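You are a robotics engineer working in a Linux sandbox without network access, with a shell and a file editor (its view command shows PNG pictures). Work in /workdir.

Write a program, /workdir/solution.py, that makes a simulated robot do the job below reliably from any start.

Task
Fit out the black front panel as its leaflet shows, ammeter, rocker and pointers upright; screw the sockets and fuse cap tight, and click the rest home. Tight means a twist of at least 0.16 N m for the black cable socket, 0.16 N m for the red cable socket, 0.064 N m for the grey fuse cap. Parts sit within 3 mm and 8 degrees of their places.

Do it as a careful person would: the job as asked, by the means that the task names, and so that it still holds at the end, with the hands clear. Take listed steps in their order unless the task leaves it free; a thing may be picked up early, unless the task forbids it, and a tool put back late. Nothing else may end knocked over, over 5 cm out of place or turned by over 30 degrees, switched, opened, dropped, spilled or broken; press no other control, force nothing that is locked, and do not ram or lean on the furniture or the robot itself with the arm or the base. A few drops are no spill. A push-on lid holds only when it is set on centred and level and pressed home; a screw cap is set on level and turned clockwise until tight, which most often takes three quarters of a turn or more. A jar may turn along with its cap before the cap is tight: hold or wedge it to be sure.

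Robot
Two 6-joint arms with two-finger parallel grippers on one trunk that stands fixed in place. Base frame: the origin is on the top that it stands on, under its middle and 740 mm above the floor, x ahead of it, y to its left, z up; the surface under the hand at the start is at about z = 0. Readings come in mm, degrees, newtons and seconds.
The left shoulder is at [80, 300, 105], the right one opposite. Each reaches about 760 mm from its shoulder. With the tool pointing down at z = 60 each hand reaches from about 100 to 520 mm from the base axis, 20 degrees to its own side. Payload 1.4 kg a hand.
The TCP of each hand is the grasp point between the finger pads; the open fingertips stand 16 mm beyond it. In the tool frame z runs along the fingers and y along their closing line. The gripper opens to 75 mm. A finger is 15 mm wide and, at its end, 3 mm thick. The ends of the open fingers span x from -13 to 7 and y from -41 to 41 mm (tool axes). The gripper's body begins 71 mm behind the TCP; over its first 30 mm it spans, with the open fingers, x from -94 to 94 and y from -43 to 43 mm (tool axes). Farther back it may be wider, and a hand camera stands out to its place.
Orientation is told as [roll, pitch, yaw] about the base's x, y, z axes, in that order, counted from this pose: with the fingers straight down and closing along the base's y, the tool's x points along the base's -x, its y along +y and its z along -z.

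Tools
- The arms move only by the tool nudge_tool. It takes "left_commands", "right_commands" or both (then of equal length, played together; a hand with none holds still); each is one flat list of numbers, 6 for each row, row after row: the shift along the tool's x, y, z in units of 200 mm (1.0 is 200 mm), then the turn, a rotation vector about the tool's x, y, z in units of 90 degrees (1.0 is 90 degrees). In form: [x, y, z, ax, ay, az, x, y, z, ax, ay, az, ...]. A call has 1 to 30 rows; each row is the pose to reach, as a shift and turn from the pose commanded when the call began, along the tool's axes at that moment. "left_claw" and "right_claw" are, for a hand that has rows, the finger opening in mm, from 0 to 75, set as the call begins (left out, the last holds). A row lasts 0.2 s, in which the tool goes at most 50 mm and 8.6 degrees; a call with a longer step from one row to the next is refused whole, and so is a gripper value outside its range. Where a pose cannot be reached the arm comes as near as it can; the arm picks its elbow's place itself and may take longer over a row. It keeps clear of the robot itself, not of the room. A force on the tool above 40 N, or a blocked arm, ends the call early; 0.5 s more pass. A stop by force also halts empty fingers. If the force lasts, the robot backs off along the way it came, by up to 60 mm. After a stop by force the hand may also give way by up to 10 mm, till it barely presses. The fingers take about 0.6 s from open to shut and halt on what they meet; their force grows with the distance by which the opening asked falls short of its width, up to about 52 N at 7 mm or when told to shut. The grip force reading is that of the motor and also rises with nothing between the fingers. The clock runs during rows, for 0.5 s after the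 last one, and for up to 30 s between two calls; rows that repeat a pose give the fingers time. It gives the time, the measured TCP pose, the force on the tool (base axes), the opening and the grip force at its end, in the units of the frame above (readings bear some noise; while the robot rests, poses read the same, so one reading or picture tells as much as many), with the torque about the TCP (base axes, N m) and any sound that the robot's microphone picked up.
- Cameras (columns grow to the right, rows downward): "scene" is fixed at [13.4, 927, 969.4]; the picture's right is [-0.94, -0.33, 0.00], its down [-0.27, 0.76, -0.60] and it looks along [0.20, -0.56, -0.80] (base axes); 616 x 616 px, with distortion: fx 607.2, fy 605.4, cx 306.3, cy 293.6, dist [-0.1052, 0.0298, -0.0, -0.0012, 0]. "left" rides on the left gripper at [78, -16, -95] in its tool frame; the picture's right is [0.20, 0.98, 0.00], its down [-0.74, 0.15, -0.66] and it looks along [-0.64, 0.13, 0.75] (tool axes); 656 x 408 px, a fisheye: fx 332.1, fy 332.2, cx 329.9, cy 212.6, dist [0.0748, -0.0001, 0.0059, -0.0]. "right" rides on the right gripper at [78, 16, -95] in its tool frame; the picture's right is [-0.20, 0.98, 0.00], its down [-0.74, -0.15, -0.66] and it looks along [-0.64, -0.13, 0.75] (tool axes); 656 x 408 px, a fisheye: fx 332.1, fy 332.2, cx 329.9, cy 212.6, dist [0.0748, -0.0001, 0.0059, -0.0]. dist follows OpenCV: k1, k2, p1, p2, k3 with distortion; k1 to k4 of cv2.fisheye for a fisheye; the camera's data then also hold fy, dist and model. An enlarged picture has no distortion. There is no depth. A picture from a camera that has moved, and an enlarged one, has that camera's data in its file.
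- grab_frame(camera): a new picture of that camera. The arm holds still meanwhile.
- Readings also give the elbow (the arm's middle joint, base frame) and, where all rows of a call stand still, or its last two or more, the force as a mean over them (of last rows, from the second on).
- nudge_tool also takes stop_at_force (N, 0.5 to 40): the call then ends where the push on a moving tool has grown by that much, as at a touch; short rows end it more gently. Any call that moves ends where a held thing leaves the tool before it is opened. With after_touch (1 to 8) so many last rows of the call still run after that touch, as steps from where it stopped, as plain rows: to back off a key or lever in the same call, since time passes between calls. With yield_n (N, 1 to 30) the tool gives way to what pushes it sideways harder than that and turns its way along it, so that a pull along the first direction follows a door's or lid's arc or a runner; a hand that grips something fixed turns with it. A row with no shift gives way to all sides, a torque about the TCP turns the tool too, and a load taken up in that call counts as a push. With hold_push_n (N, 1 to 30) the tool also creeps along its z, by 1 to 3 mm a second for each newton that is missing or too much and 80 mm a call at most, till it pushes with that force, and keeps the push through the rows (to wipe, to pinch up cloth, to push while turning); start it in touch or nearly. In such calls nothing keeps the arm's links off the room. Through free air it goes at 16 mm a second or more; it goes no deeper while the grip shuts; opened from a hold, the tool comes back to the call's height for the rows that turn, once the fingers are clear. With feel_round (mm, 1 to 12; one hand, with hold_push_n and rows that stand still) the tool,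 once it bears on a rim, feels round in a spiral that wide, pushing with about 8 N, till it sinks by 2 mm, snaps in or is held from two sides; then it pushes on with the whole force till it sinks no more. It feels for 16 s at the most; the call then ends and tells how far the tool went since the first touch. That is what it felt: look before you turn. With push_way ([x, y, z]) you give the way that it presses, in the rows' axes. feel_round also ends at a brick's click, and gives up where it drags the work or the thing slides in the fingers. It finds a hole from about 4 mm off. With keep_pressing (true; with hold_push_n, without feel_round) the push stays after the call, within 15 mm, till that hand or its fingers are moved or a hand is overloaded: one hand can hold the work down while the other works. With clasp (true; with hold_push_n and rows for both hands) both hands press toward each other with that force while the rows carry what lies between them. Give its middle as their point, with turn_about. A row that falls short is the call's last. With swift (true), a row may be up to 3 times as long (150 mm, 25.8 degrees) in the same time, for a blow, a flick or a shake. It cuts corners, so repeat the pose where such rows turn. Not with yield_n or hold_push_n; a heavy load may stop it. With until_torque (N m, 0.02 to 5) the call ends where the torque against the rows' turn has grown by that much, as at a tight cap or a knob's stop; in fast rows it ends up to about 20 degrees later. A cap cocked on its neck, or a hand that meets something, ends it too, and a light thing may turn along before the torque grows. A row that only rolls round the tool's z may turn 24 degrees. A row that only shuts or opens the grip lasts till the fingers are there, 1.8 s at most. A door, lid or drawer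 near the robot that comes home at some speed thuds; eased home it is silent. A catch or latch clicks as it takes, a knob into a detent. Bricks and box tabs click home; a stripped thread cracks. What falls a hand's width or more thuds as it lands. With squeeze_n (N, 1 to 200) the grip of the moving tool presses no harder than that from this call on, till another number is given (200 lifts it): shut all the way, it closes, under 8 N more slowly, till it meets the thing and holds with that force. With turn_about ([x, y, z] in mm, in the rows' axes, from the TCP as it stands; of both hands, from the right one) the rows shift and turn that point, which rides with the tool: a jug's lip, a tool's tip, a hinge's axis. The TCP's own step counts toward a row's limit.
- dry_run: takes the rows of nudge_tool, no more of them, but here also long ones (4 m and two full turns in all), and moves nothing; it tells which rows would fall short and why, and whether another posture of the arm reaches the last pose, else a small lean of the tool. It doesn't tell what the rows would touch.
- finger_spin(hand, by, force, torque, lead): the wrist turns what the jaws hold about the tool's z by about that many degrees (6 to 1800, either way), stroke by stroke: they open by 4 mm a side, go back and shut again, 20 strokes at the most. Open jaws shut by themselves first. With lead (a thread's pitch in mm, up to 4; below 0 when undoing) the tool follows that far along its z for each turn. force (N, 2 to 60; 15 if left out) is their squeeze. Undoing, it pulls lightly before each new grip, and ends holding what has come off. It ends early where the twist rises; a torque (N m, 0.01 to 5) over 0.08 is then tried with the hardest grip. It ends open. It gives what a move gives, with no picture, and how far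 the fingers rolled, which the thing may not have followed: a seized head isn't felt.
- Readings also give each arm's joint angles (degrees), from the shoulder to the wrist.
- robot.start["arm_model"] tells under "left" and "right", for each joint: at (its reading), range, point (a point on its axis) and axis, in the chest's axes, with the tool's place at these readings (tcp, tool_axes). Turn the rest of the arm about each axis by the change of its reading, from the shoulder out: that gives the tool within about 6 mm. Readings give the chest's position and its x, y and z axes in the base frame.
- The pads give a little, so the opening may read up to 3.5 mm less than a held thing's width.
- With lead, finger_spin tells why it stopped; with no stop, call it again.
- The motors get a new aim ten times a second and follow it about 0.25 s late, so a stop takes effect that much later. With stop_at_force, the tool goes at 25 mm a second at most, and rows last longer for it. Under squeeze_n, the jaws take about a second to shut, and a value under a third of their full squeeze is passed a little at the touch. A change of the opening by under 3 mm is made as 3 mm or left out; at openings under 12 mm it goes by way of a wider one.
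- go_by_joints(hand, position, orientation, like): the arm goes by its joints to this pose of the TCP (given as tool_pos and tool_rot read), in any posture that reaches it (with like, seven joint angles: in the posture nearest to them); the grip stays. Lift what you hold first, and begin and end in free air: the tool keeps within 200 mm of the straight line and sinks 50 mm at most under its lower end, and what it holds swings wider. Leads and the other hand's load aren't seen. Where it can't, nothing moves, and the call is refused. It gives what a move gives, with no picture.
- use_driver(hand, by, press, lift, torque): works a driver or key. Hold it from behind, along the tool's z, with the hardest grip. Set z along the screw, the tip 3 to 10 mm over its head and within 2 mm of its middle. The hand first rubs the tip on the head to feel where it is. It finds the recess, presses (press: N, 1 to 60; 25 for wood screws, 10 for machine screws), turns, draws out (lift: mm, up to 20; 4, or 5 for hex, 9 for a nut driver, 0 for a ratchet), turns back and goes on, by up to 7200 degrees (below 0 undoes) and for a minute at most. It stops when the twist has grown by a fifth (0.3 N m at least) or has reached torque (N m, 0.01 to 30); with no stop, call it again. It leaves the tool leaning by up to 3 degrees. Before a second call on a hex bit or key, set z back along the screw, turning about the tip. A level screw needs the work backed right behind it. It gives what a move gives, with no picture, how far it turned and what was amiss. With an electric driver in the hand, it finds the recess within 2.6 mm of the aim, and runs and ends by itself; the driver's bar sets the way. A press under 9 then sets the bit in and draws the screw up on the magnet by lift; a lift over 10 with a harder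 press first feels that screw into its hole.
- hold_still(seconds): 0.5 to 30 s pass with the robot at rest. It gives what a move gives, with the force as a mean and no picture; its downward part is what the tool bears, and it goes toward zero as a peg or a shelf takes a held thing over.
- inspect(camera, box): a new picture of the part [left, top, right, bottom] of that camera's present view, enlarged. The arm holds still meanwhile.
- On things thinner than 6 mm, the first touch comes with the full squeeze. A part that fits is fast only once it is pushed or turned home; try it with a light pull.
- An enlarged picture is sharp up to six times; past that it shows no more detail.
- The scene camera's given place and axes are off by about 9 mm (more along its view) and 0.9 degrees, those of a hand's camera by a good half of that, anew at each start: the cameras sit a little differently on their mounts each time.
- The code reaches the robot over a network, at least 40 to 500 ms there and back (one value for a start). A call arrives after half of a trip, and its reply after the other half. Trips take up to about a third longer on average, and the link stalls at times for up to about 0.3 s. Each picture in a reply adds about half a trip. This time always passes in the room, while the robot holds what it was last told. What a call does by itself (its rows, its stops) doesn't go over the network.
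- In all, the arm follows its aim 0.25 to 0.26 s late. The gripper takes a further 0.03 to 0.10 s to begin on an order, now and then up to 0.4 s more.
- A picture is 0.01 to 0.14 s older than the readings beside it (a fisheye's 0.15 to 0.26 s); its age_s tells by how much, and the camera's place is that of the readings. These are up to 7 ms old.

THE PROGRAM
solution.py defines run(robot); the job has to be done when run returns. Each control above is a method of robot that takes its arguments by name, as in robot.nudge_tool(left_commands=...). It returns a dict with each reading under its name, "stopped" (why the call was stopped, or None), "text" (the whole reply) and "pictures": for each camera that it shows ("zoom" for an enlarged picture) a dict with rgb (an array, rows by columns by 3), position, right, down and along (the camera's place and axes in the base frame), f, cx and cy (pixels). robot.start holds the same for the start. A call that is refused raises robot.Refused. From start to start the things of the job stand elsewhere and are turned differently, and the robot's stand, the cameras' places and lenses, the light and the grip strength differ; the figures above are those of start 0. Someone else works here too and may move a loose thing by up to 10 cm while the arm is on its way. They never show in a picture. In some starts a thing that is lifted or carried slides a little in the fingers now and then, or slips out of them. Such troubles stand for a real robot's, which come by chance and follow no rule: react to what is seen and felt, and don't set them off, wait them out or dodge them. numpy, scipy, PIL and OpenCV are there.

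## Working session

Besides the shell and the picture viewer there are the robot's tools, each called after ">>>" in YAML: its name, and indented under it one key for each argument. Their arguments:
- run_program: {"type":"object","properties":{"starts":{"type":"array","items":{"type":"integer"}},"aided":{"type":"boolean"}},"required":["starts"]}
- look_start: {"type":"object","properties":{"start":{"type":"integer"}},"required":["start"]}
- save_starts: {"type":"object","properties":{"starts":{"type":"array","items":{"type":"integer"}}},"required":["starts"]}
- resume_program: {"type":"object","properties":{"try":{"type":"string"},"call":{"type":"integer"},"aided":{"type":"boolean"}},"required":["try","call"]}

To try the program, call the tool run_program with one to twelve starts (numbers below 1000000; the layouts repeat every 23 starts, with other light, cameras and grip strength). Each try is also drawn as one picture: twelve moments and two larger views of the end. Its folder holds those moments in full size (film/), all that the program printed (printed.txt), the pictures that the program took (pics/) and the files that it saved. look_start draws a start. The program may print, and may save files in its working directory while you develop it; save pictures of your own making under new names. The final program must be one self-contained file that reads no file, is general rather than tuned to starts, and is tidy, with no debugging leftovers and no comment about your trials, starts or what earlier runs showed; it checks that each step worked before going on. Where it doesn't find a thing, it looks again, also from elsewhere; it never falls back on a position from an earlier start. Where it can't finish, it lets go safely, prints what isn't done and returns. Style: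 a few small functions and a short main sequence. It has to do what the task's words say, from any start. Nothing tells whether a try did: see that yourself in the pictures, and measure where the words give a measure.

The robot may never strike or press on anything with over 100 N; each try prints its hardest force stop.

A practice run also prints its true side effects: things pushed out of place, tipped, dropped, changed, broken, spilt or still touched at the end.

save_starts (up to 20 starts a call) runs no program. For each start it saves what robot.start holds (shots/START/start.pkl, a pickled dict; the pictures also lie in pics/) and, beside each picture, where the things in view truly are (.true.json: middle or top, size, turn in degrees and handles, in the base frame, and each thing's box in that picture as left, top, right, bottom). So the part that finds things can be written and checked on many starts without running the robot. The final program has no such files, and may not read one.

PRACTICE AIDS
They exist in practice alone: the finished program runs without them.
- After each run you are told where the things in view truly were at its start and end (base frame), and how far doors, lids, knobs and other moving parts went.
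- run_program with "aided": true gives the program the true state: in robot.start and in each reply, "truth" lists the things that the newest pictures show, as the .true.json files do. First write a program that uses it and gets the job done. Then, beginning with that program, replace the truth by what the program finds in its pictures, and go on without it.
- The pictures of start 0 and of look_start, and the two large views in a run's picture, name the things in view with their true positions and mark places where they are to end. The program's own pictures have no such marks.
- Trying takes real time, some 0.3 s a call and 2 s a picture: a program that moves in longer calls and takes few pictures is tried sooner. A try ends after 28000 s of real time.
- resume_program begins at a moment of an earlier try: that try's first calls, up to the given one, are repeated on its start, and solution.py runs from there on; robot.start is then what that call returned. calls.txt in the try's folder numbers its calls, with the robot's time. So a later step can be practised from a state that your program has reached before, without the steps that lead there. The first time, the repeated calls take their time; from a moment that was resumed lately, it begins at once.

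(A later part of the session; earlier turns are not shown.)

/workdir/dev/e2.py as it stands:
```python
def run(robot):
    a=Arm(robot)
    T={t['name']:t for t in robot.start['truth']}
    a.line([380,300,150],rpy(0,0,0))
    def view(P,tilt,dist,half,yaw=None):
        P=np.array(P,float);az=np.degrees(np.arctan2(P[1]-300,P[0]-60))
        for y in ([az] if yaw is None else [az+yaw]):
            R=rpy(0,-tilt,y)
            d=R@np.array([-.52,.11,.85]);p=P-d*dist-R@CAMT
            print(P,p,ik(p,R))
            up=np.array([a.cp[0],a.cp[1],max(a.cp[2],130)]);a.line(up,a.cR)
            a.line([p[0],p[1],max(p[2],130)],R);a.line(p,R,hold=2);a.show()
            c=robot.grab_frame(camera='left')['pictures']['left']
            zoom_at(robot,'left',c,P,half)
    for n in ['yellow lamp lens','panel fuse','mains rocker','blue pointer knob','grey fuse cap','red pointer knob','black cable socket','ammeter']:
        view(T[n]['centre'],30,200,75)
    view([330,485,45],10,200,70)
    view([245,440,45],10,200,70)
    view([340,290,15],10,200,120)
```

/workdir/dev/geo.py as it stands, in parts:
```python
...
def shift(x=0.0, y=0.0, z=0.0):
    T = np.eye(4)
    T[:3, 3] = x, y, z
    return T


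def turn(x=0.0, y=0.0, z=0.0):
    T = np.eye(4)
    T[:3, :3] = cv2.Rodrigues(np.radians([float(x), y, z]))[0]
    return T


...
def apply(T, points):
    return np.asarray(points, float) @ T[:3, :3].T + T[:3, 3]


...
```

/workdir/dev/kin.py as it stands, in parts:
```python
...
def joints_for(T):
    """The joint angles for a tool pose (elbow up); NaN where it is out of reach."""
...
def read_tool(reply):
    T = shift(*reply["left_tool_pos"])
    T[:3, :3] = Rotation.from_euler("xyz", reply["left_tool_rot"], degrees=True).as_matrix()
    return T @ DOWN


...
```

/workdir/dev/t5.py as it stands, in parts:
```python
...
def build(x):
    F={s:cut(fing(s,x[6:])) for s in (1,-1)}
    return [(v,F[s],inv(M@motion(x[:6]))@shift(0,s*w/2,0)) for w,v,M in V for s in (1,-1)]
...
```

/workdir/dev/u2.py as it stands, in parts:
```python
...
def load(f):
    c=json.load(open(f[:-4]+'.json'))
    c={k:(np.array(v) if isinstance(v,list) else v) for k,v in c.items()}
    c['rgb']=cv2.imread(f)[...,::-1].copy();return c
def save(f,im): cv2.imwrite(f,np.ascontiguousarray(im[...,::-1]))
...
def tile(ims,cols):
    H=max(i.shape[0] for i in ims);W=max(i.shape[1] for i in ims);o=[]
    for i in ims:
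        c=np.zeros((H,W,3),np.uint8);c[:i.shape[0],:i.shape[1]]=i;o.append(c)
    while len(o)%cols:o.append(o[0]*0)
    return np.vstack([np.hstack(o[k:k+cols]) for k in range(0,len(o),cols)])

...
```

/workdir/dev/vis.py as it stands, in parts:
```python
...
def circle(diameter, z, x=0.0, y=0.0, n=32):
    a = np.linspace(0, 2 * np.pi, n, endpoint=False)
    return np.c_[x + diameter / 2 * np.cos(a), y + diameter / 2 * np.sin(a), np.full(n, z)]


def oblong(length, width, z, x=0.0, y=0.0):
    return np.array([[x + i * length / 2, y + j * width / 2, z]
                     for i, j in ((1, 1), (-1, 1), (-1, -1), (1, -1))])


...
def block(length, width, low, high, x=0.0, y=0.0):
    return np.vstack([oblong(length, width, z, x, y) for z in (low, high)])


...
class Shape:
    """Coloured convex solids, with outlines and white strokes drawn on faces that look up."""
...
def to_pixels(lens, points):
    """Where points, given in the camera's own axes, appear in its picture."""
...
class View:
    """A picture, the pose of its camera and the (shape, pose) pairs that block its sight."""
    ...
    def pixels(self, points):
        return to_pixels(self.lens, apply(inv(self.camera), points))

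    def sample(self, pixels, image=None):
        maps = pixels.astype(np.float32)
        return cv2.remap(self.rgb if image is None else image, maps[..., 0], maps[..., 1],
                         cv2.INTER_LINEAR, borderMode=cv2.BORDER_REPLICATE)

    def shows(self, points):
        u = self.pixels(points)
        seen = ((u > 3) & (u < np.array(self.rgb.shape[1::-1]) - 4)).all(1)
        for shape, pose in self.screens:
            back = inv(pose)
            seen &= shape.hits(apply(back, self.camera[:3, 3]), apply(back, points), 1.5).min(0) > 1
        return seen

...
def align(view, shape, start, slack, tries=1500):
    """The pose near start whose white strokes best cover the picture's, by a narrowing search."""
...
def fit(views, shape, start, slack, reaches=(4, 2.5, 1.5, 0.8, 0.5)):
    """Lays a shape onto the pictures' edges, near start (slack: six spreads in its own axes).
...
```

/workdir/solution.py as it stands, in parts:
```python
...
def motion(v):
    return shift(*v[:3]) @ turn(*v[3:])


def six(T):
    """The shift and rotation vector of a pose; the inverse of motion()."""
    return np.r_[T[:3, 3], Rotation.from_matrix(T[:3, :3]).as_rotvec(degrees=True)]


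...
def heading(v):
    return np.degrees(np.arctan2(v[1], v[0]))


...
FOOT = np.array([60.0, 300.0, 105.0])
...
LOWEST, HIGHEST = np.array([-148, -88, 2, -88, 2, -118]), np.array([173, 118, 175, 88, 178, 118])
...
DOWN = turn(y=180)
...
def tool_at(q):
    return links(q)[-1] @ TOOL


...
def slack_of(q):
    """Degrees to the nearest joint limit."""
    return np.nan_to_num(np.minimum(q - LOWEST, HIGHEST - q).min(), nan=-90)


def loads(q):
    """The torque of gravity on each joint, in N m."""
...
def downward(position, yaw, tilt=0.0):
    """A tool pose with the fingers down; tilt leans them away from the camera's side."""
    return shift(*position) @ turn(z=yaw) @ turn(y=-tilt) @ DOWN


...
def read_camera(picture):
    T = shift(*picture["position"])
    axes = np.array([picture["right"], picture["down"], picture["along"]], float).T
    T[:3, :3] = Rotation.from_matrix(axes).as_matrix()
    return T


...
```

View /workdir/tmp/a.png

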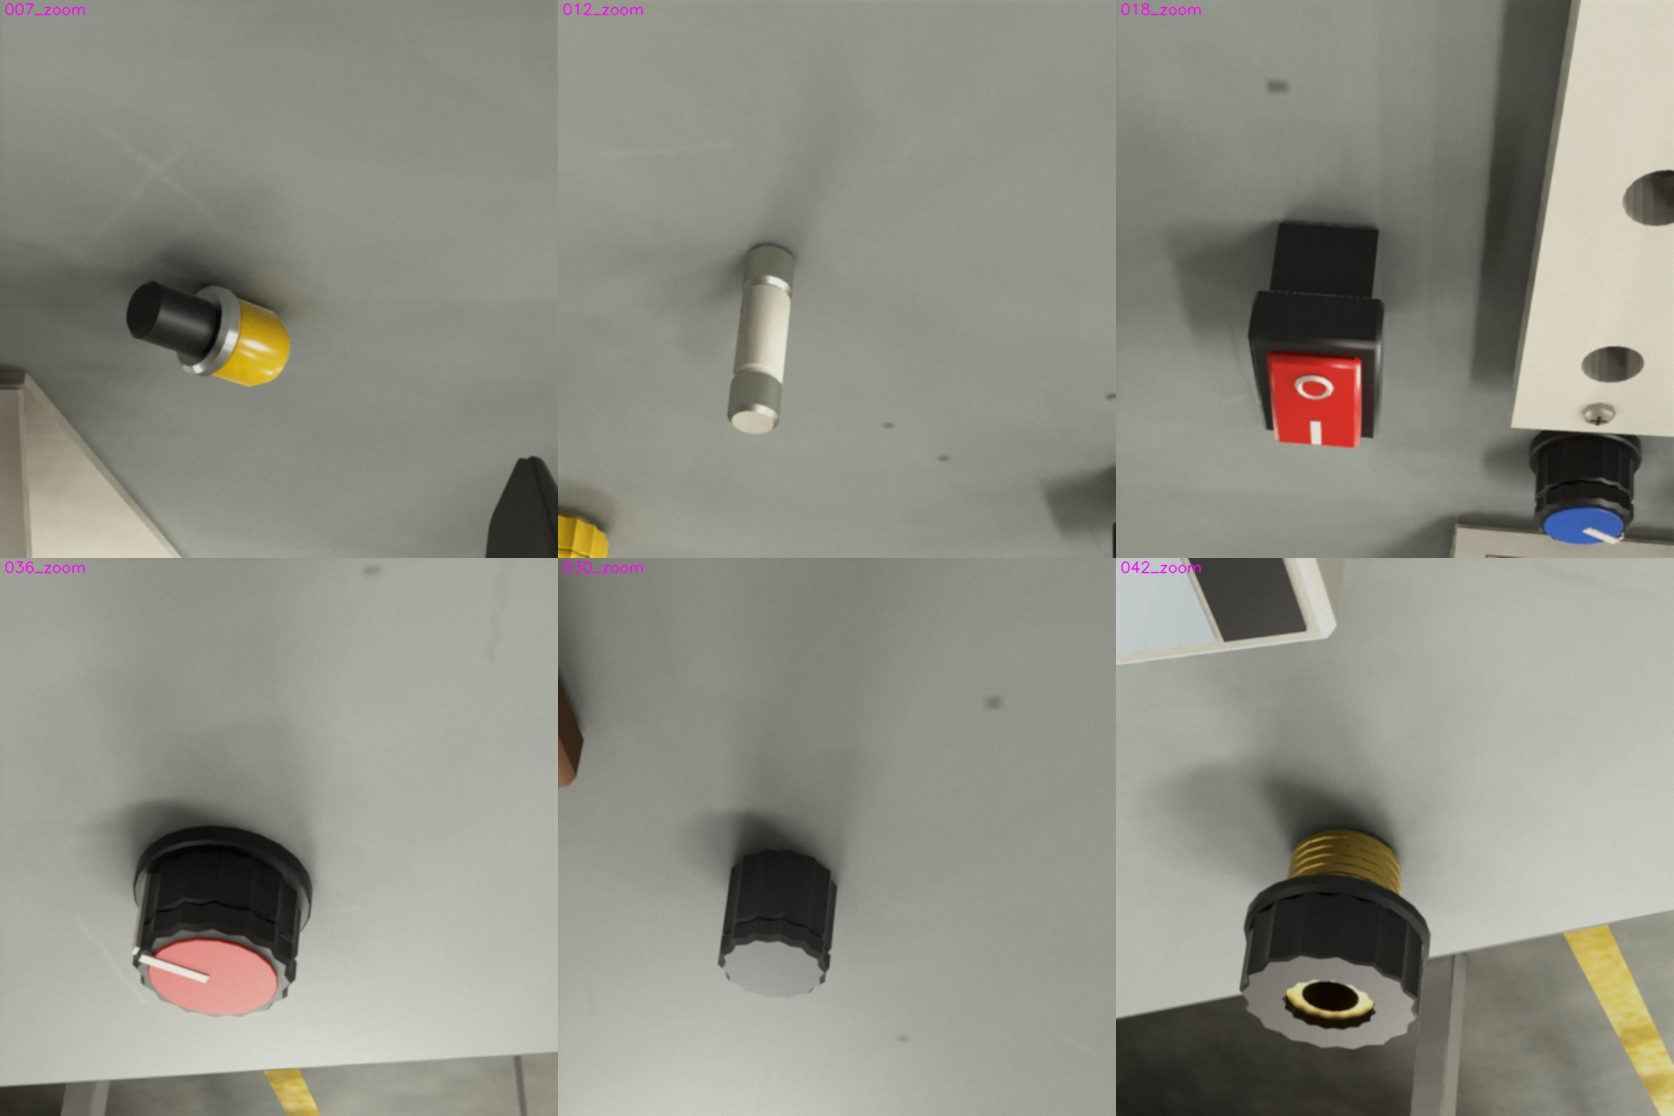

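```bash
cd /workdir; timeout 500 python3 dev/t4.py 2>&1 | grep -v '^ \[' | head -30; python3 - <<'E'
exec(open('/workdir/dev/u2.py').read())
recs=pickle.load(open('runs/010_start0/recs.pkl','rb'))
D=pickle.load(open('tmp/pnp_010_start0.pkl','rb'))
for (tag,r,c),d in list(zip(recs,D))[:28]:
    print(tag,r['left_tool_pos'],r['left_tool_rot'],joints_for(read_tool(r)).round(0),round(d[3],2))
print(recs[3][1]['text'])
E
```

```text
010_start0 25 off [ 0.07 -0.35 -0.48  0.16  2.51  1.85] sag [-0.    0.01  0.08  0.38  0.22  0.  ] 
 cam [ 6.85 -5.6  -2.76  0.26  0.33 -0.06] panel [323.   455.59  52.78   0.67   0.02   0.65]
 rms [0.45 0.44 0.41 0.09 0.13 0.14] max [1.46 1.14 0.82 0.18 0.25 0.29]
 tcp rms [0.31 0.57 0.28] max [0.8  1.02 0.59]
[[ -0.53   0.15  -0.36  -9.99   5.43  60.46 324.3  450.1  112.2 ]
010_start6 25 off [ 0.07 -0.2   0.08  3.1   2.41  0.4 ] sag [-0.    0.05  0.02  0.7   0.55 -0.  ] 
 cam [-1.59 -6.24 -4.17  0.05 -0.01  0.07] panel [359.4  406.04  50.64   0.05   0.6    0.66]
 rms [0.49 0.43 0.3  0.07 0.11 0.12] max [1.16 0.89 0.63 0.2  0.27 0.22]
 tcp rms [0.29 0.64 0.25] max [0.56 1.33 0.67]
010_start29 25 off [ 0.06 -0.4  -0.07  3.42  2.41 -0.23] sag [-0.    0.05  0.    0.58  0.35  0.  ] 
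 cam [ 1.87 -6.67  9.84 -0.15 -0.15 -0.22] panel [359.66 406.13  53.03   0.09   0.44   0.51]
 rms [0.8  0.51 0.34 0.08 0.12 0.14] max [3.11 1.24 0.69 0.18 0.25 0.38]
 tcp rms [0.31 0.85 0.32] max [0.63 2.65 0.63]
[ 0.    1.03  4.55  0.02 -0.2  -0.  ] [0.   8.16 5.42 0.89 0.26 0.  ]
start [396.7, 296.6, 117.2] [-0.3, 0.9, 0.1] [ 0. 25. 76. 80. 90.  0.] 0.72
pose [347.9, 391.5, 160.3] [-19.7, 3.1, 84.7] [-32.  -2. 102.  66.  76.  55.] 0.7
pose [325.5, 405.2, 125.8] [17.0, -8.6, -51.7] [-14. -11. 116.  56.  89. -64.] 0.81
pose [291.5, 445.1, 149.2] [8.6, -19.9, -8.5] [-30. -11. 110.  61.  85. -36.] 0.53
pose [276.5, 372.3, 206.0] [-15.6, -0.5, 84.8] [-34. -14. 100.  82.  81.  52.] 0.73
pose [251.4, 464.4, 146.9] [-21.1, -20.3, 13.8] [-53.   0. 101.  78.  61. -43.] 0.69
pose [190.1, 476.7, 199.7] [21.9, -7.2, -37.0] [-45. -28. 111.  74.  86. -80.] 0.48
pose [303.0, 349.9, 148.4] [10.1, -18.1, 63.5] [ -6.  -1. 100.  80. 111.  59.] 0.64
pose [357.8, 456.8, 121.9] [15.6, -1.7, -2.6] [-18.  16.  89.  68. 104. -21.] 0.86
pose [355.4, 481.8, 109.9] [-19.9, -1.4, 78.6] [-43.  11.  98.  58.  75.  37.] 0.82
pose [280.6, 409.7, 156.3] [-9.2, -15.2, 65.1] [-32. -14. 109.  67.  91.  32.] 0.72
pose [361.9, 402.5, 219.6] [-12.2, 21.2, 121.9] [-38.  -1.  91.  79.  68.  89.] 0.79
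pose [200.2, 492.0, 179.7] [20.0, -5.2, -47.9] [-48. -25. 114.  72.  83. -94.] 0.49
pose [296.7, 380.1, 117.4] [-27.7, -3.6, 96.8] [-34. -26. 132.  48.  81.  64.] 0.71
pose [347.8, 444.0, 123.9] [-5.2, -18.2, 50.3] [-28.   2. 102.  57.  92.  21.] 0.8
pose [300.3, 424.5, 135.8] [-11.8, -15.9, 82.3] [-32. -12. 113.  60.  94.  48.] 0.79
pose [329.2, 314.6, 173.3] [-34.1, -15.0, 113.7] [  5. -27. 121.  60. 117. 108.] 0.63
pose [278.7, 367.6, 156.3] [7.4, -22.6, 60.0] [ -9. -11. 107.  75. 112.  50.] 0.63
pose [298.1, 395.8, 171.2] [-13.8, -6.9, 44.3] [-32.  -3.  97.  76.  78.  13.] 0.66
pose [364.3, 430.8, 117.0] [4.1, 5.3, -26.0] [-15.  21.  83.  78.  97. -41.] 0.88
pose [351.3, 459.3, 132.8] [-9.0, -4.0, 77.7] [-36.  11.  90.  69.  86.  42.] 0.79
pose [311.9, 456.0, 114.3] [17.1, -13.4, 74.3] [-26.  15.  90.  79. 111.  51.] 0.84
pose [316.0, 439.0, 122.4] [14.3, -2.1, 7.0] [-19.   8.  97.  69. 104. -12.] 0.82
pose [318.3, 458.6, 114.9] [-7.3, 18.8, -96.0] [ -13.    2.  111.   69.  110. -108.] 0.84
pose [302.3, 442.4, 137.1] [17.8, -7.4, 28.1] [-21.   6.  96.  73. 109.   8.] 0.8
pose [281.8, 474.5, 145.3] [1.5, -23.9, -45.4] [-44.   0.  99.  79.  66. -88.] 0.71
pose [332.2, 350.5, 149.8] [-15.3, -20.8, 71.4] [-12. -15. 114.  58.  99.  54.] 0.65
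step0 [324.3, 450.1, 112.2] [0.3, -0.3, 0.0] [-26.  15.  90.  74.  90. -26.] 0.83
clock: 18.6
left_tool_pos: [291.5, 445.1, 149.2]
left_tool_rot: [8.6, -19.9, -8.5]
left_ft_force: [0.1, 0.8, -0.9]
left_mean force: [0.48, -0.31, -0.36]
left_torque: [0.04, -0.01, -0.02]
left_width: 75.1
left_grip_force: 0.0
left_joint angles: [-29.9, -11.2, 0.0, 109.6, 60.6, 84.7, -35.9]
left_elbow: [32.8, 283.8, 364.2]
right_tool_pos: [397.7, -296.7, 121.7]
right_tool_rot: [0.2, 1.2, 0.0]
right_ft_force: [-0.7, 0.2, -0.6]
right_mean force: [0.12, 0.06, 0.08]
right_torque: [-0.02, -0.01, -0.01]
right_width: 75.1
right_grip_force: 0.1
right_joint angles: [0.4, 25.9, 0.0, 73.7, 81.6, 89.8, 0.4]
right_elbow: [194.9, -299.0, 343.0]
left joints allow a turn about the tool's z of: [80.0, -170.0]
chest position: [-0.1, -0.1, 105.1]
chest axes: [[1.0, 0.0, 0.0], [0.0, 1.0, 0.0], [0.0, 0.0, 1.0]]
```

```bash
cd /workdir; python3 - <<'E'
exec(open('/workdir/dev/u2.py').read())
L={}
for s in range(40):
    for f in glob.glob(f'shots/{s}/pics/*.true.json'):
        for t in json.load(open(f))['things']: L.setdefault(s%23,{})[t['name']]=t
pickle.dump(L,open('tmp/layouts.pkl','wb'))
names=sorted({n for l in L.values() for n in l});print(names)
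col={'ammeter':(255,255,255),'black cable socket':(0,0,0),'red cable socket':(255,60,0),'green lamp lens':(0,200,0),'yellow lamp lens':(255,220,0),'blue pointer knob':(0,60,255),'red pointer knob':(255,0,80),'grey fuse cap':(80,80,80),'panel fuse':(255,200,255),'mains rocker':(150,0,0)}
ims=[]
for k in range(23):
    im=np.full((250,380,3),175,np.uint8)
    P=lambda x,y:(int((820-y)*.3),int((750-x)*.3))
    for r in (180,470): cv2.circle(im,P(60,300),int(r*.3),(150,150,150),1)
    for n,t in L[k].items():
        x,y,_=t['centre']
        if n in col: cv2.circle(im,P(x,y),max(3,int(max(t['size'][:2])*.15)),col[n],-1)
        else:
            c=apply(shift(x,y)@turn(z=t['yaw']),oblong(*t['size'][:2],0));cv2.polylines(im,[np.array([P(*p[:2]) for p in c])],True,(0,120,120),1)
    cv2.putText(im,str(k),(3,14),0,.5,(0,0,0),1);im[-1]=0;im[:,-1]=0;ims.append(im)
save('tmp/a.png',tile(ims,4))
E
```

```text
['ammeter', 'black cable socket', 'blue pointer knob', 'clear roller guard', 'drive leaflet', 'green lamp lens', 'grey fuse cap', 'mains rocker', 'new drive roller', 'panel fuse', 'panel leaflet', 'red cable socket', 'red guard knob', 'red pointer knob', 'red scrap tray', 'worn drive roller', 'yellow lamp lens', 'yellow roller knob']
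```

View /workdir/tmp/a.png

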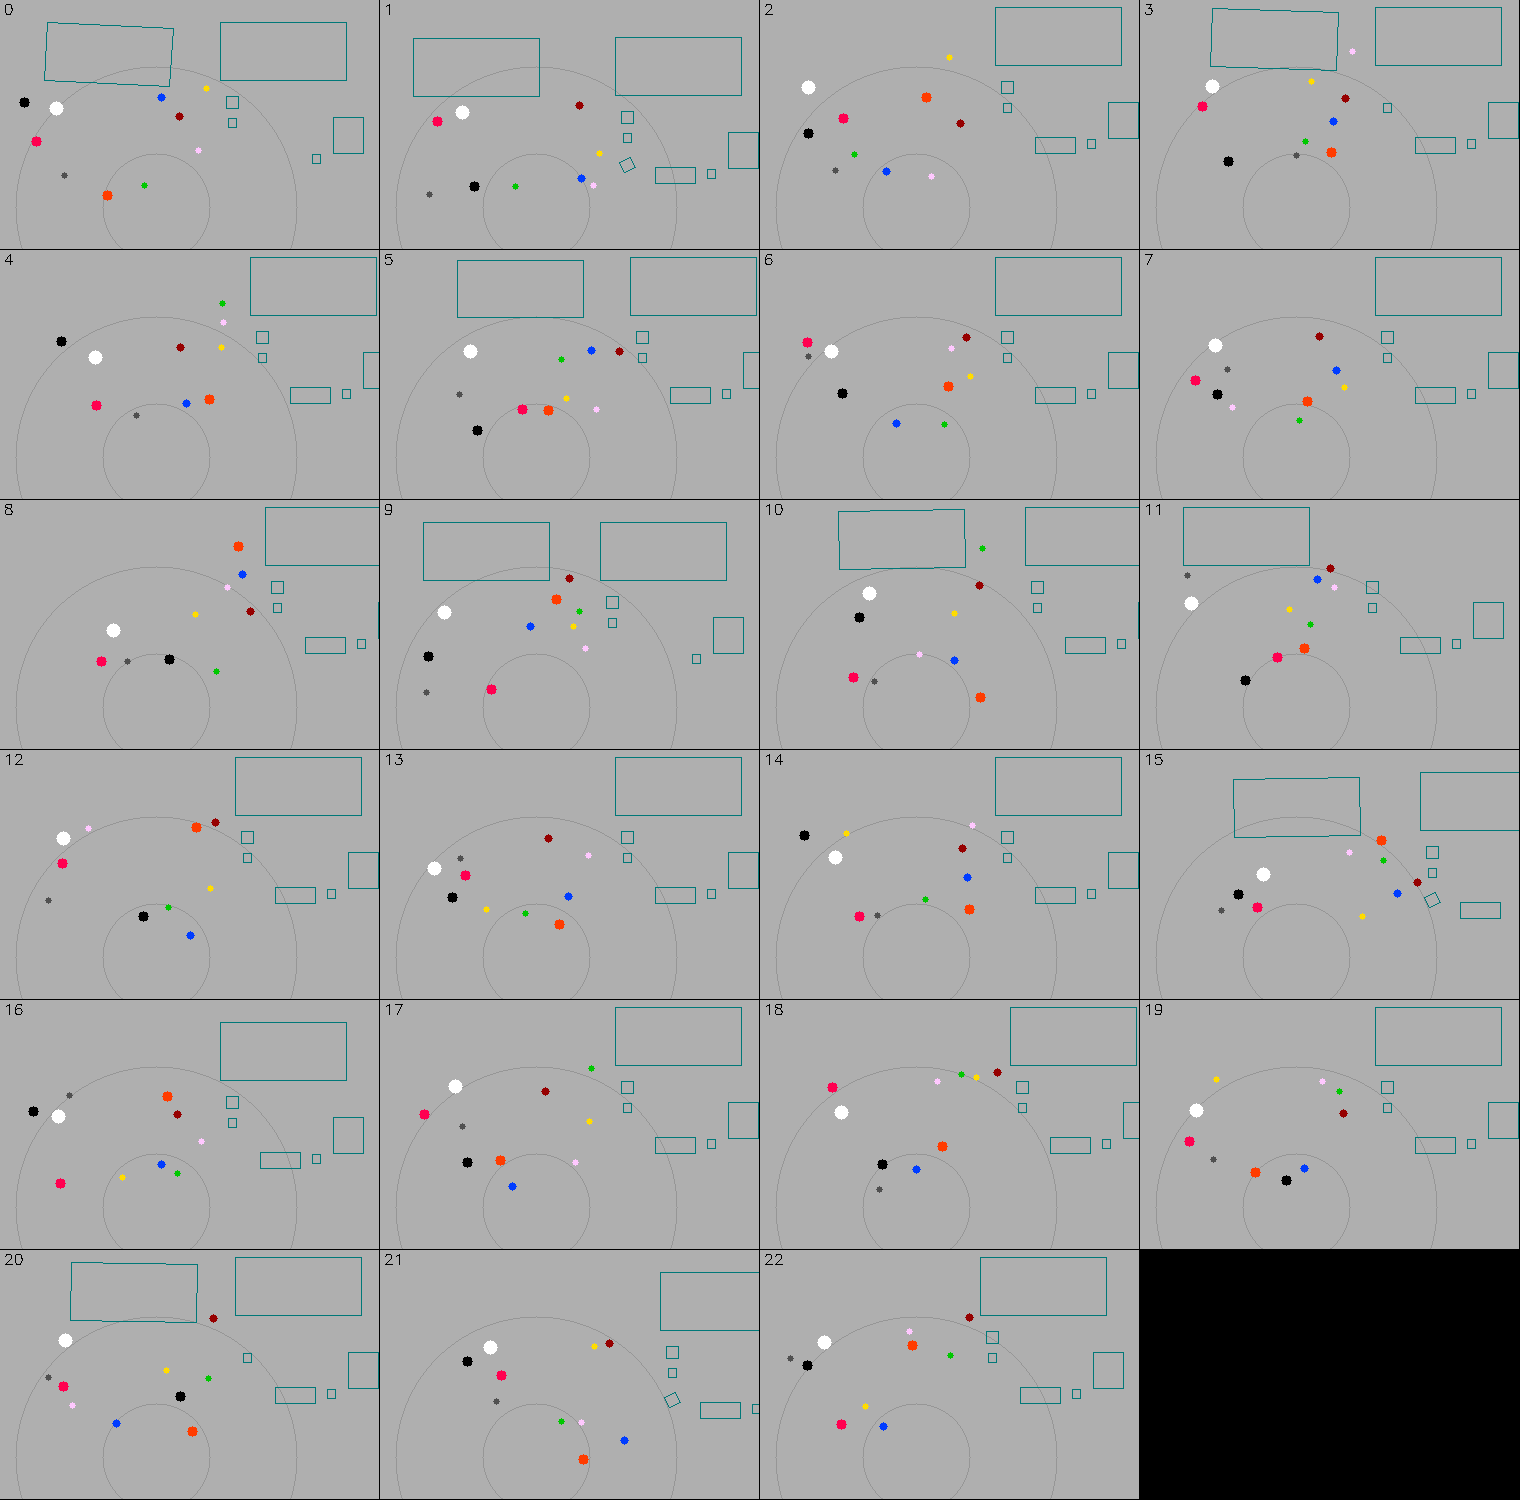

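```bash
cd /workdir; cat > dev/arm.py <<'E'
# ---------------------------------------------------------------- the arm

# What the readings miss: six joint offsets, the sag of four joints, the camera's seat.
USUAL_ERRORS = np.r_[np.zeros(6), 0.04, 0.04, 0.55, 0.4, np.zeros(6)]
ERROR_SPREADS = np.r_[0.01, 0.5, 0.5, 3, 3, 3, 0.04, 0.04, 0.25, 0.25, 6, 6, 6, 0.3, 0.3, 0.3]
CRUISE = 140


def bend(q, errors):
    return errors[:6] + np.r_[0, errors[6:10], 0] * loads(q)


def true_tool(read, errors):
    q = joints_for(read)
    return tool_at(q + bend(q, errors))


def line(a, b, step=45.0, angle=7.5):
    """Poses from a (left out) straight to b."""
    v = six(inv(a) @ b)
    n = int(max(norm(v[:3]) / step, norm(v[3:]) / angle)) + 1
    return [a @ motion(v * k / n) for k in range(1, n + 1)]


def raised(T):
    """The joint angles of a pose at cruising height, over T or as near as the arm gets."""
    up = shift(z=max(CRUISE - T[2, 3], 0)) @ T
    out = np.r_[T[:2, 3] - FOOT[:2], 0]
    for share in np.linspace(0, 1, 11):
        q = joints_for(shift(*out * share * (300 / norm(out) - 1)) @ up)
        if 30 < q[2] < 150 and (norm(out) > 200 or share > 0.35):
            break
    return np.clip(q, LOWEST + 5, HIGHEST - 5)


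def route(a, b):
    """Poses from a up to cruising height, across and down to b."""
    start, end = raised(a), raised(b)
    stops = [a, *map(tool_at, np.linspace(start, end, int(abs(end - start).max() / 5) + 2)), b]
    return [T for pair in zip(stops, stops[1:]) for T in line(*pair)]


def gaze(target, yaw, tilt, distance, roll=0.0):
    """A tool pose that has the target in the camera's clear view, at that distance from it."""
    T = downward(target, yaw, tilt) @ turn(x=roll)
    return T @ shift(*-((78, -16, -95) + distance * np.array([-0.4, 0.1, 0.91])))


class Arm:
    """The left arm, addressed by where its fingers truly are."""

    def __init__(self, robot):
        self.robot, self.errors, self.sightings = robot, USUAL_ERRORS, []
        self.lens = robot.start["pictures"]["left"]
        self.mount = inv(read_tool(robot.start)) @ read_camera(self.lens)
        self.heed(robot.start)

    def heed(self, reply):
        self.reply, self.read, self.width = reply, read_tool(reply), reply["left_width"]
        return reply

    @property
    def pose(self):
        return true_tool(self.read, self.errors)

    @property
    def camera(self):
        return self.pose @ self.mount @ motion(self.errors[10:])

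    def rows(self, poses):
        joints = [q - bend(q, self.errors) for q in map(joints_for, poses)]
        moves = [six(inv(self.read) @ tool_at(q)) for q in joints if np.isfinite(q).all()]
        return np.ravel(np.array(moves) / (200, 200, 200, 90, 90, 90)).tolist()

    def follow(self, poses, **options):
        for k in range(0, len(poses), 30):
            self.heed(self.robot.nudge_tool(left_commands=self.rows(poses[k:k + 30]), **options))
            if self.reply["stopped"]:
                break
        return self.reply

    def stay(self, rows=2, **options):
        return self.heed(self.robot.nudge_tool(left_commands=[0.0] * 6 * rows, **options))

    def move(self, goal, within=np.inf, **options):
        """Goes straight to a pose, then trims what the soft joints leave over."""
        for _ in range(4):
            self.follow(line(self.pose, goal, 25) + [goal], **options)
            if self.reply["stopped"] or norm(self.pose[:3, 3] - goal[:3, 3]) < within:
                break

    def travel(self, goal, **options):
        self.follow(route(self.pose, goal) + [goal], **options)

    def look(self, target=None, radius=45):
        """The hand camera's whole view, or an enlarged one of a ball round the target."""
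        if target is None:
            picture = self.robot.grab_frame(camera="left")["pictures"]["left"]
        else:
            point, size = apply(inv(self.camera), target), np.array(self.lens["rgb"].shape[1::-1])
            half = np.clip(self.lens["f"] * radius / norm(point), 55, 200)
            middle = np.clip(to_pixels(self.lens, point), half, size - half)
            box = [int(v) for v in (*(middle - half), *(middle + half))]
            picture = self.robot.inspect(camera="left", box=box)["pictures"]["zoom"]
        fingers = [(FINGERS[side], self.pose @ shift(y=side * self.width / 2)) for side in FINGERS]
        return View(picture, self.camera, fingers)

    def calibrate(self, panel):
        """Fits the arm's errors to all sightings of the panel and returns the panel's pose."""
        def misfit(x):
            errors, back = x[:16], inv(motion(x[16:]))
            mount = self.mount @ motion(errors[10:])
            gaps = [six(inv(seen) @ back @ true_tool(read, errors) @ mount)
                    for read, seen in self.sightings]
            return np.r_[np.ravel(np.array(gaps) / (0.6, 0.6, 0.5, 0.15, 0.15, 0.15)),
                         (errors - USUAL_ERRORS) / ERROR_SPREADS,
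                         (x[18:21] - (PANEL_TOP, 0, 0)) / (1.0, 0.3, 0.3)]

        x = least_squares(misfit, np.r_[self.errors, six(panel)], loss="soft_l1", ftol=1e-4).x
        self.errors = x[:16]
        return motion(x[16:])
E
cat > dev/models.py <<'E'
PANEL_TOP = 52.0
E
sed -n '/^def panel_shape/,$p' dev/vis.py > tmp/ps.py; sed -i '/^def panel_shape/,$d' dev/vis.py
cat tmp/ps.py >> dev/models.py
cat >> dev/models.py <<'E'


def finger_shape(side):
    sections = [(16, -4.5, 7, 0, 3), (-10, -27.5, 7.3, 0.5, 7), (-33, -45, 9, 1, 11),
                (-60, -93, 11, 0, 25), (-80, -94, 11, 0, 27)]
    rings = [[(x, side * y, z) for x in s[:2] for y in s[2:]] for z, *s in sections]
    return Shape([("dark", np.array(a + b, float)) for a, b in zip(rings, rings[1:])])


PANEL = panel_shape()
FINGERS = {side: finger_shape(side) for side in (1, -1)}
E
cat > dev/panel.py <<'E'
# ---------------------------------------------------------------- the panel

PANEL_VIEWS = [(0, 0, 0, 200), (75, -20, 0, 210), (95, 5, -20, 190), (40, 10, 15, 260),
               (-70, -15, 0, 200), (-90, 10, 20, 220), (0, 25, -15, 230), (0, 0, 18, 190)]


def darkest_patch(view):
    """Where a dark slab of the panel's size lies on the lighter table."""
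    xs, ys = np.arange(0, 700, 4.0), np.arange(0, 800, 4.0)
    cells = np.stack(np.meshgrid(xs, ys, [PANEL_TOP], indexing="ij"), -1).reshape(-1, 3)
    seen = view.shows(cells).reshape(len(xs), -1)
    grey = view.sample(view.pixels(cells).reshape(len(xs), -1, 2)).max(2)
    dark = np.where(grey < 0.62 * np.percentile(grey[seen], 75), 1.0, -1.0) * seen
    inner, outer = (cv2.boxFilter(dark, -1, size, normalize=False) for size in ((47, 57), (67, 77)))
    i, j = np.unravel_index((2 * inner - outer).argmax(), dark.shape)
    return shift(xs[i], ys[j], PANEL_TOP)


def sight_panel(arm, view, guess, doubt):
    """Fits the panel near a guess that may be off by doubt mm; a good fit counts as a sighting."""
    rng, best = np.random.default_rng(0), (guess, 0.0)
    for k in range(1 + int(doubt / 2)):
        start = guess @ shift(*rng.normal(size=2) * doubt * min(k, 1))
        start = align(view, PANEL, start, doubt * np.array([1, 1, 0.4, 0.17, 0.17, 0.17]))
        best = max(best, fit([view], PANEL, start, (30, 30, 20, 6, 6, 6), (3, 2, 1.5, 1, 0.5, 0.5)),
                   key=lambda found: found[1])
        if best[1] > 0.72:
            break
    note("panel", six(best[0]), best[1], k)
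    if best[1] < 0.6:
        return None
    arm.sightings.append((arm.read, inv(best[0]) @ view.camera))
    return best[0]


def find_panel(arm):
    """Finds the panel, and calibrates the arm by looking at it from several sides."""
    panel, middle = None, np.array([330, 400, PANEL_TOP])
    for yaw, tilt, roll, distance in [(0, 12, 0, 290)] + PANEL_VIEWS * 2:
        arm.travel(gaze(middle, heading(middle - FOOT) + yaw, tilt, distance, roll), left_claw=75)
        view = arm.look()
        guess = darkest_patch(view) if panel is None else panel
        seen = sight_panel(arm, view, guess, 16 / (1 + len(arm.sightings)))
        if seen is not None:
            panel = arm.calibrate(seen)
        middle = (guess if panel is None else panel)[:3, 3]
        if len(arm.sightings) > len(PANEL_VIEWS):
            break
    return panel
E
cat > dev/tail.py <<'E'
import pickle, time
np.set_printoptions(precision=2, suppress=True, linewidth=200)
LOG = open('log.txt', 'w'); RECS = []; T0 = time.time()
def note(*a):
    print(f'[{time.time()-T0:5.0f}]', *[round(float(x), 2) if isinstance(x, (float, np.floating)) else x for x in a], file=LOG, flush=True)
def extra(r): return ' / '.join(l for l in r['text'].split('\n') if l and not l.startswith(('left_', 'right_', 'chest', 'clock', 'left joints allow', 'right joints allow')))
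class Spy:
    def __init__(s, robot): s.robot = robot; s.start = robot.start; s.Refused = robot.Refused; s.n = 0
    def __getattr__(s, name):
        def f(**k):
            r = getattr(s.robot, name)(**k); s.n += 1
            o = {a: b for a, b in k.items() if a not in ('left_commands', 'camera', 'hand')}
            if name in ('inspect', 'grab_frame'): note(f'#{s.n}', name)
            elif name == 'dry_run': note(f'#{s.n}', name, r['text'][:150])
            else: note(f'#{s.n}', name[:6], len(k.get('left_commands', [])) // 6, o or '', 't', r['clock'], r['left_tool_pos'], 'F', r['left_ft_force'], 'Tz', r['left_torque'][2], 'w', r['left_width'], r['left_grip_force'], extra(r))
            return r
        return f
_look = Arm.look
def look(self, *a, **k):
    v = _look(self, *a, **k)
    RECS.append(dict(n=self.robot.n, lens={k: x for k, x in v.lens.items() if k != 'rgb'}, camera=v.camera, pose=self.pose, read=self.read, width=self.width, errors=self.errors, tag=getattr(self, 'tag', '')))
    pickle.dump(RECS, open('recs.pkl', 'wb'))
    return v
Arm.look = look
def truths(robot):
    t = robot.start['truth']
    if isinstance(t, dict): t = [x for v in t.values() for x in (v['things'] if isinstance(v, dict) else v)]
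    return {x['name']: x for x in t}
E
cat > dev/build.sh <<'E'
#!/bin/bash
# build.sh parts... -> solution.py
cd /workdir/dev; for f in "$@"; do cat $f.py; echo; echo; done > ../solution.py
E
chmod +x dev/build.sh
cat > dev/e6.py <<'E'
def run(robot):
    robot = Spy(robot); arm = Arm(robot)
    panel = find_panel(arm); note('PANEL', six(panel), arm.errors)
    pickle.dump((panel, arm.errors, arm.sightings), open('cal.pkl', 'wb'))
    arm.tag = 'survey'
    for az, r, yaw, tilt, d in [(-45, 400, 0, 15, 330), (-15, 450, 0, 15, 330), (50, 420, 0, 15, 330), (65, 210, 0, -5, 270), (10, 170, 0, -5, 270), (-45, 210, 0, -5, 270)]:
        p = FOOT * (1, 1, 0) + r * np.array([np.cos(np.radians(az)), np.sin(np.radians(az)), 0])
        arm.travel(gaze(p, az + yaw, tilt, d), left_claw=0); arm.look()
    arm.tag = 'survey2'
    for az, r, yaw, tilt, d in [(-30, 330, -90, -20, 340), (20, 330, 90, -20, 340), (60, 330, 90, -20, 340)]:
        p = FOOT * (1, 1, 0) + r * np.array([np.cos(np.radians(az)), np.sin(np.radians(az)), 0])
        arm.travel(gaze(p, az + yaw, tilt, d), left_claw=0); arm.look(); arm.look(p, 400)
E
dev/build.sh geo kin vis models arm panel tail e6
python3 - <<'E'
import os;os.chdir('/workdir/tmp')
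exec(open('/workdir/solution.py').read())
for c in [(275,290),(385,500),(385,290),(275,500)]:
    m=np.array([*c,52.])
    for yaw,tilt,roll,d in [(0,12,0,290)]+PANEL_VIEWS:
        T=gaze(m,heading(m-FOOT)+yaw,tilt,d,roll);print(c,T[:3,3].round(),joints_for(T).round(),slack_of(joints_for(T)).round())
for az, r, yaw, tilt, d in [(-45, 400, 0, 15, 330), (-15, 450, 0, 15, 330), (50, 420, 0, 15, 330), (65, 210, 0, -5, 270), (10, 170, 0, -5, 270), (-45, 210, 0, -5, 270),(-30, 330, -90, -20, 340), (20, 330, 90, -20, 340), (60, 330, 90, -20, 340)]:
    p = FOOT * (1, 1, 0) + r * np.array([np.cos(np.radians(az)), np.sin(np.radians(az)), 0]);T=gaze(p, az + yaw, tilt, d);print(T[:3,3].round(),joints_for(T).round())
E
```

```text
Traceback (most recent call last):
  File "<stdin>", line 2, in <module>
  File "<string>", line 333, in <module>
NameError: name 'panel_shape' is not defined. Did you mean: 'finger_shape'?
```

```bash
cd /workdir; cat tmp/ps.py | head -3; tail -5 dev/vis.py; head -8 dev/models.py
```

```text
        x += change
        support = np.mean(weight * (abs(error + slope @ change) < 2))
    return start @ motion(x), support


PANEL_TOP = 52.0


def finger_shape(side):
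    sections = [(16, -4.5, 7, 0, 3), (-10, -27.5, 7.3, 0.5, 7), (-33, -45, 9, 1, 11),
                (-60, -93, 11, 0, 25), (-80, -94, 11, 0, 27)]
    rings = [[(x, side * y, z) for x in s[:2] for y in s[2:]] for z, *s in sections]
    return Shape([("dark", np.array(a + b, float)) for a, b in zip(rings, rings[1:])])
```

```bash
cd /workdir; python3 - <<'E'
s=open('dev/models.py').read()
ps='''PANEL_TOP = 52.0


def panel_shape():
    dots = [(-2 + r * np.cos(a), y + r * np.sin(a)) for y, r in ((54, 22), (-4, 18))
            for a in np.radians(np.arange(-120, 121, 24))] + [(-103, 60), (-103, -60)]
    strokes = [((x - i, y - j, 0), (x + i, y + j, 0)) for x, y in dots
               for i, j in ((0.1, 0), (0, 0.1))]
    strokes += [((x, -82, 0), (x, 82, 0)) for x in (108.7, -34.8)]
    strokes += [((-28, y, 0), (102, y, 0)) for y in (88.8, -88.8)]
    outlines = [circle(20.3, 0, 72, y, 16) for y in (-22, -64)]
    return Shape([("dark", block(230, 190, -20, 0))], outlines, strokes, step=4)
'''
open('dev/models.py','w').write(s.replace('PANEL_TOP = 52.0\n',ps))
E
git init -q . 2>/dev/null; printf 'runs\nshots\ntmp\npics\nstart0\n' > .gitignore; git add -A >/dev/null 2>&1; git -c user.name=a -c user.email=a@b commit -qm dev; 
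dev/build.sh geo kin vis models arm panel tail e6
python3 - <<'E'
import os;os.chdir('/workdir/tmp')
exec(open('/workdir/solution.py').read())
for c in [(275,290),(385,500)]:
    m=np.array([*c,52.])
    for yaw,tilt,roll,d in [(0,12,0,290)]+PANEL_VIEWS:
        T=gaze(m,heading(m-FOOT)+yaw,tilt,d,roll);print(c,T[:3,3].round(),joints_for(T).round(),slack_of(joints_for(T)).round())
for az, r, yaw, tilt, d in [(-45, 400, 0, 15, 330), (-15, 450, 0, 15, 330), (50, 420, 0, 15, 330), (65, 210, 0, -5, 270), (10, 170, 0, -5, 270), (-45, 210, 0, -5, 270),(-30, 330, -90, -20, 340), (20, 330, 90, -20, 340), (60, 330, 90, -20, 340)]:
    p = FOOT * (1, 1, 0) + r * np.array([np.cos(np.radians(az)), np.sin(np.radians(az)), 0]);T=gaze(p, az + yaw, tilt, d);print(T[:3,3].round(),joints_for(T).round())
E
```

```text
(275, 290) [202. 280. 209.] [  8. -25. 103.  90.  91.   5.] -2.0
(275, 290) [273. 286. 139.] [  4.  -3. 105.  79.  90.   1.] 9.0
(275, 290) [288. 314. 144.] [-23.   5. 101.  87.  75.  48.] 1.0
(275, 290) [305. 287. 124.] [-4. 12. 94. 94. 95. 90.] -6.0
(275, 290) [219. 281. 185.] [-10. -29. 113.  81.  81.  28.] 7.0
(275, 290) [277. 269. 137.] [ 25.   2. 104.  84. 101. -47.] 4.0
(275, 290) [307. 316. 150.] [  1.  12.  87. 101.  81. -95.] -13.0
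(275, 290) [215. 256. 145.] [ 34. -30. 123.  74. 116.  32.] 14.0
(275, 290) [278. 311. 127.] [-13.   1. 105.  79.  73. -16.] 9.0
(385, 500) [330. 451. 209.] [-29.  10.  73.  85.  90.   2.] 3.0
(385, 500) [385. 496. 139.] [-31.  37.  52.  91.  90.   1.] -3.0
(385, 500) [382. 528. 144.] [-48.  45.  44. 102.  73.  57.] -14.0
(385, 500) [411. 514. 124.] [nan nan nan nan nan nan] -90.0
(385, 500) [344. 461. 185.] [-37.   5.  86.  72.  83.  34.] 16.0
(385, 500) [399. 484. 137.] [-18.  40.  52.  97. 102. -55.] -9.0
(385, 500) [396. 539. 150.] [nan nan nan nan nan nan] -90.0
(385, 500) [354. 438. 145.] [-17.   2. 100.  58. 111.  15.] 30.0
(385, 500) [376. 519. 127.] [-41.  40.  51.  91.  72. -10.] -3.0
[256.  80. 184.] [48.  2. 88. 75. 91.  3.]
[389. 194. 184.] [18. 14. 75. 76. 91.  3.]
[275. 530. 184.] [-47.   7.  83.  75.  91.   3.]
[152. 470. 153.] [-62.  -3. 102.  86.  90.   2.]
[213. 316. 153.] [ -7. -12. 110.  87.  90.   3.]
[189. 156. 153.] [ 48.  -3. 102.  86.  90.   2.]
[321. 128. 221.] [ 51.  18.  67. 102. 109. -68.]
[381. 437. 221.] [-39.  28.  53. 106.  71.  70.]
[218. 611. 221.] [-79.  28.  53. 106.  71.  70.]bash: git: command not found
```

```bash
cd /workdir; python3 - <<'E'
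s=open('dev/arm.py').read()
a=s.index('def gaze');b=s.index('class Arm')
s=s[:a]+'''def gaze(target, distance, lean=0, side=0, spin=0):
    """A tool pose that has the target in the camera's clear view, leaning out as far as it must."""
    aim = (78, -16, -95) + distance * np.array([-0.4, 0.1, 0.91])
    for lean in range(lean, 60, 3):
        T = shift(*target) @ turn(z=heading(target - FOOT)) @ turn(y=-lean) @ turn(x=side)
        T = T @ turn(z=spin) @ DOWN @ shift(*-aim)
        if slack_of(joints_for(T)) > 7:
            break
    return T


'''+s[b:]
open('dev/arm.py','w').write(s)
s=open('dev/panel.py').read()
a=s.index('PANEL_VIEWS =');b=s.index('def darkest')
s=s[:a]+'''PANEL_VIEWS = [(290, 10, 0, 0), (200, 0, 0, 0), (210, 0, -20, 75), (210, 25, 5, 90),
               (250, 10, 20, 30), (200, 0, 15, -70), (220, 25, -10, -80), (240, 25, -15, 0)]


'''+s[b:]
s=s.replace('''    for yaw, tilt, roll, distance in [(0, 12, 0, 290)] + PANEL_VIEWS * 2:
        arm.travel(gaze(middle, heading(middle - FOOT) + yaw, tilt, distance, roll), left_claw=75)''','''    for stance in PANEL_VIEWS * 2:
        arm.travel(gaze(middle, *stance), left_claw=75)''').replace('> len(PANEL_VIEWS)','== len(PANEL_VIEWS)')
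open('dev/panel.py','w').write(s)
E
cat > dev/e6.py <<'E'
SV=[(-45, 420, 350, 10,0,0), (-10, 450, 350, 10,0,0), (50, 420, 350, 10,0,0), (65, 200, 280, -5,0,0), (10, 170, 280, -5,0,0), (-45, 200, 280, -5,0,0),
 (-30, 330, 330, 0, 20,-90), (20, 330, 330,0,-20,90), (60, 330, 330,0,-20,90)]
def polar(az,r): return FOOT * (1, 1, 0) + r * np.array([np.cos(np.radians(az)), np.sin(np.radians(az)), 0])
def run(robot):
    robot = Spy(robot); arm = Arm(robot)
    panel = find_panel(arm); note('PANEL', six(panel), arm.errors)
    pickle.dump((panel, arm.errors, arm.sightings), open('cal.pkl', 'wb'))
    arm.tag = 'survey'
    for az, r, *st in SV:
        p = polar(az,r)
        arm.travel(gaze(p, *st), left_claw=0); arm.look()
        if r>400: arm.look(p,400)
E
dev/build.sh geo kin vis models arm panel tail e6
python3 - <<'E'
import os;os.chdir('/workdir/tmp')
exec(open('/workdir/solution.py').read())
def low(T): return apply(T,[(94,0,-71),(-94,43,-71),(-94,-43,-71),(0,40,16),(0,-40,16)])[:,2].min().round()
for c in [(275,290),(385,500)]:
    m=np.array([*c,52.])
    for st in PANEL_VIEWS:
        T=gaze(m,*st);print(c,T[:3,3].round(),joints_for(T).round(),slack_of(joints_for(T)).round(),low(T),apply(T,(78,-16,-95)).round())
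for az, r, *st in SV:
    T=gaze(polar(az,r),*st);print(T[:3,3].round(),joints_for(T).round(),low(T),apply(T,(78,-16,-95)).round())
E
```

```text
(275, 290) [111. 285. 109.] [171. -31. 148. 121.  99. 174.] -56.0 67.0 [-11. 274.  93.]
(275, 290) [273. 286. 139.] [  4.  -3. 105.  79.  90.   1.] 9.0 123.0 [194. 274. 234.]
(275, 290) [270. 316. 145.] [-28.  -6. 111.  80.  70.  42.] 8.0 122.0 [251. 275. 260.]
(275, 290) [239. 277. 140.] [ -5. -45. 133.  67.  92.  83.] 21.0 109.0 [212. 192. 227.]
(275, 290) [164. 232. 102.] [ 99. -26. 145. 102. 139. 157.] -39.0 60.0 [ 69. 154.  89.]
(275, 290) [270. 268. 136.] [ 28.  -3. 109.  81. 104. -44.] 7.0 117.0 [230. 311. 245.]
(275, 290) [226. 319. 141.] [ -5. -46. 131.  71.  77. -87.] 17.0 111.0 [170. 411. 202.]
(275, 290) [209. 317. 154.] [-27. -33. 122.  76.  65. -29.] 12.0 131.0 [ 98. 332. 208.]
(385, 500) [321. 445. 204.] [-29.   3.  82.  78.  91.   2.] 10.0 189.0 [243. 379. 274.]
(385, 500) [378. 491. 138.] [-31.  27.  67.  80.  90.   1.] 8.0 122.0 [312. 431. 225.]
(385, 500) [362. 516. 144.] [-51.  24.  77.  77.  68.  55.] 11.0 120.0 [364. 468. 258.]
(385, 500) [362. 469. 140.] [-35.  -6. 112.  50.  94.  87.] 31.0 109.0 [388. 384. 227.]
(385, 500) [383. 425. 164.] [-15.  17.  75.  81. 113.  47.] 7.0 142.0 [363. 316. 220.]
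(385, 500) [385. 474. 135.] [-16.  24.  76.  78. 106. -53.] 10.0 112.0 [319. 481. 240.]
(385, 500) [328. 497. 141.] [-34.  -8. 112.  52.  79. -83.] 35.0 111.0 [230. 541. 202.]
(385, 500) [315. 485. 154.] [-45.  -1. 100.  59.  70. -13.] 29.0 131.0 [215. 435. 208.]
[258.  75. 198.] [49.  3. 84. 77. 91.  4.] 182.0 [175. 136. 268.]
[381. 224. 198.] [13. 10. 77. 78. 91.  3.] 182.0 [278. 226. 268.]
[267. 517. 198.] [-46.   3.  84.  77.  91.   4.] 182.0 [214. 429. 268.]
[133. 428. 154.] [-61. -24. 116.  81.  90.   4.] 139.0 [110. 341. 239.]
[ 78. 291.  56.] [163. -14. 152. 100.  96. 176.] 14.0 [-39. 254.  40.]
[155. 188. 154.] [ 49. -24. 116.  81.  90.   4.] 139.0 [ 81. 239. 239.]
[265. 159. 196.] [ 60.  -9. 104.  80. 116. -58.] 169.0 [242. 220. 301.]
[317. 414. 206.] [-46.  -3.  96.  80.  64.  62.] 180.0 [312. 369. 322.]
[184. 553. 206.] [-86.  -3.  96.  80.  64.  62.] 180.0 [209. 515. 322.]
```

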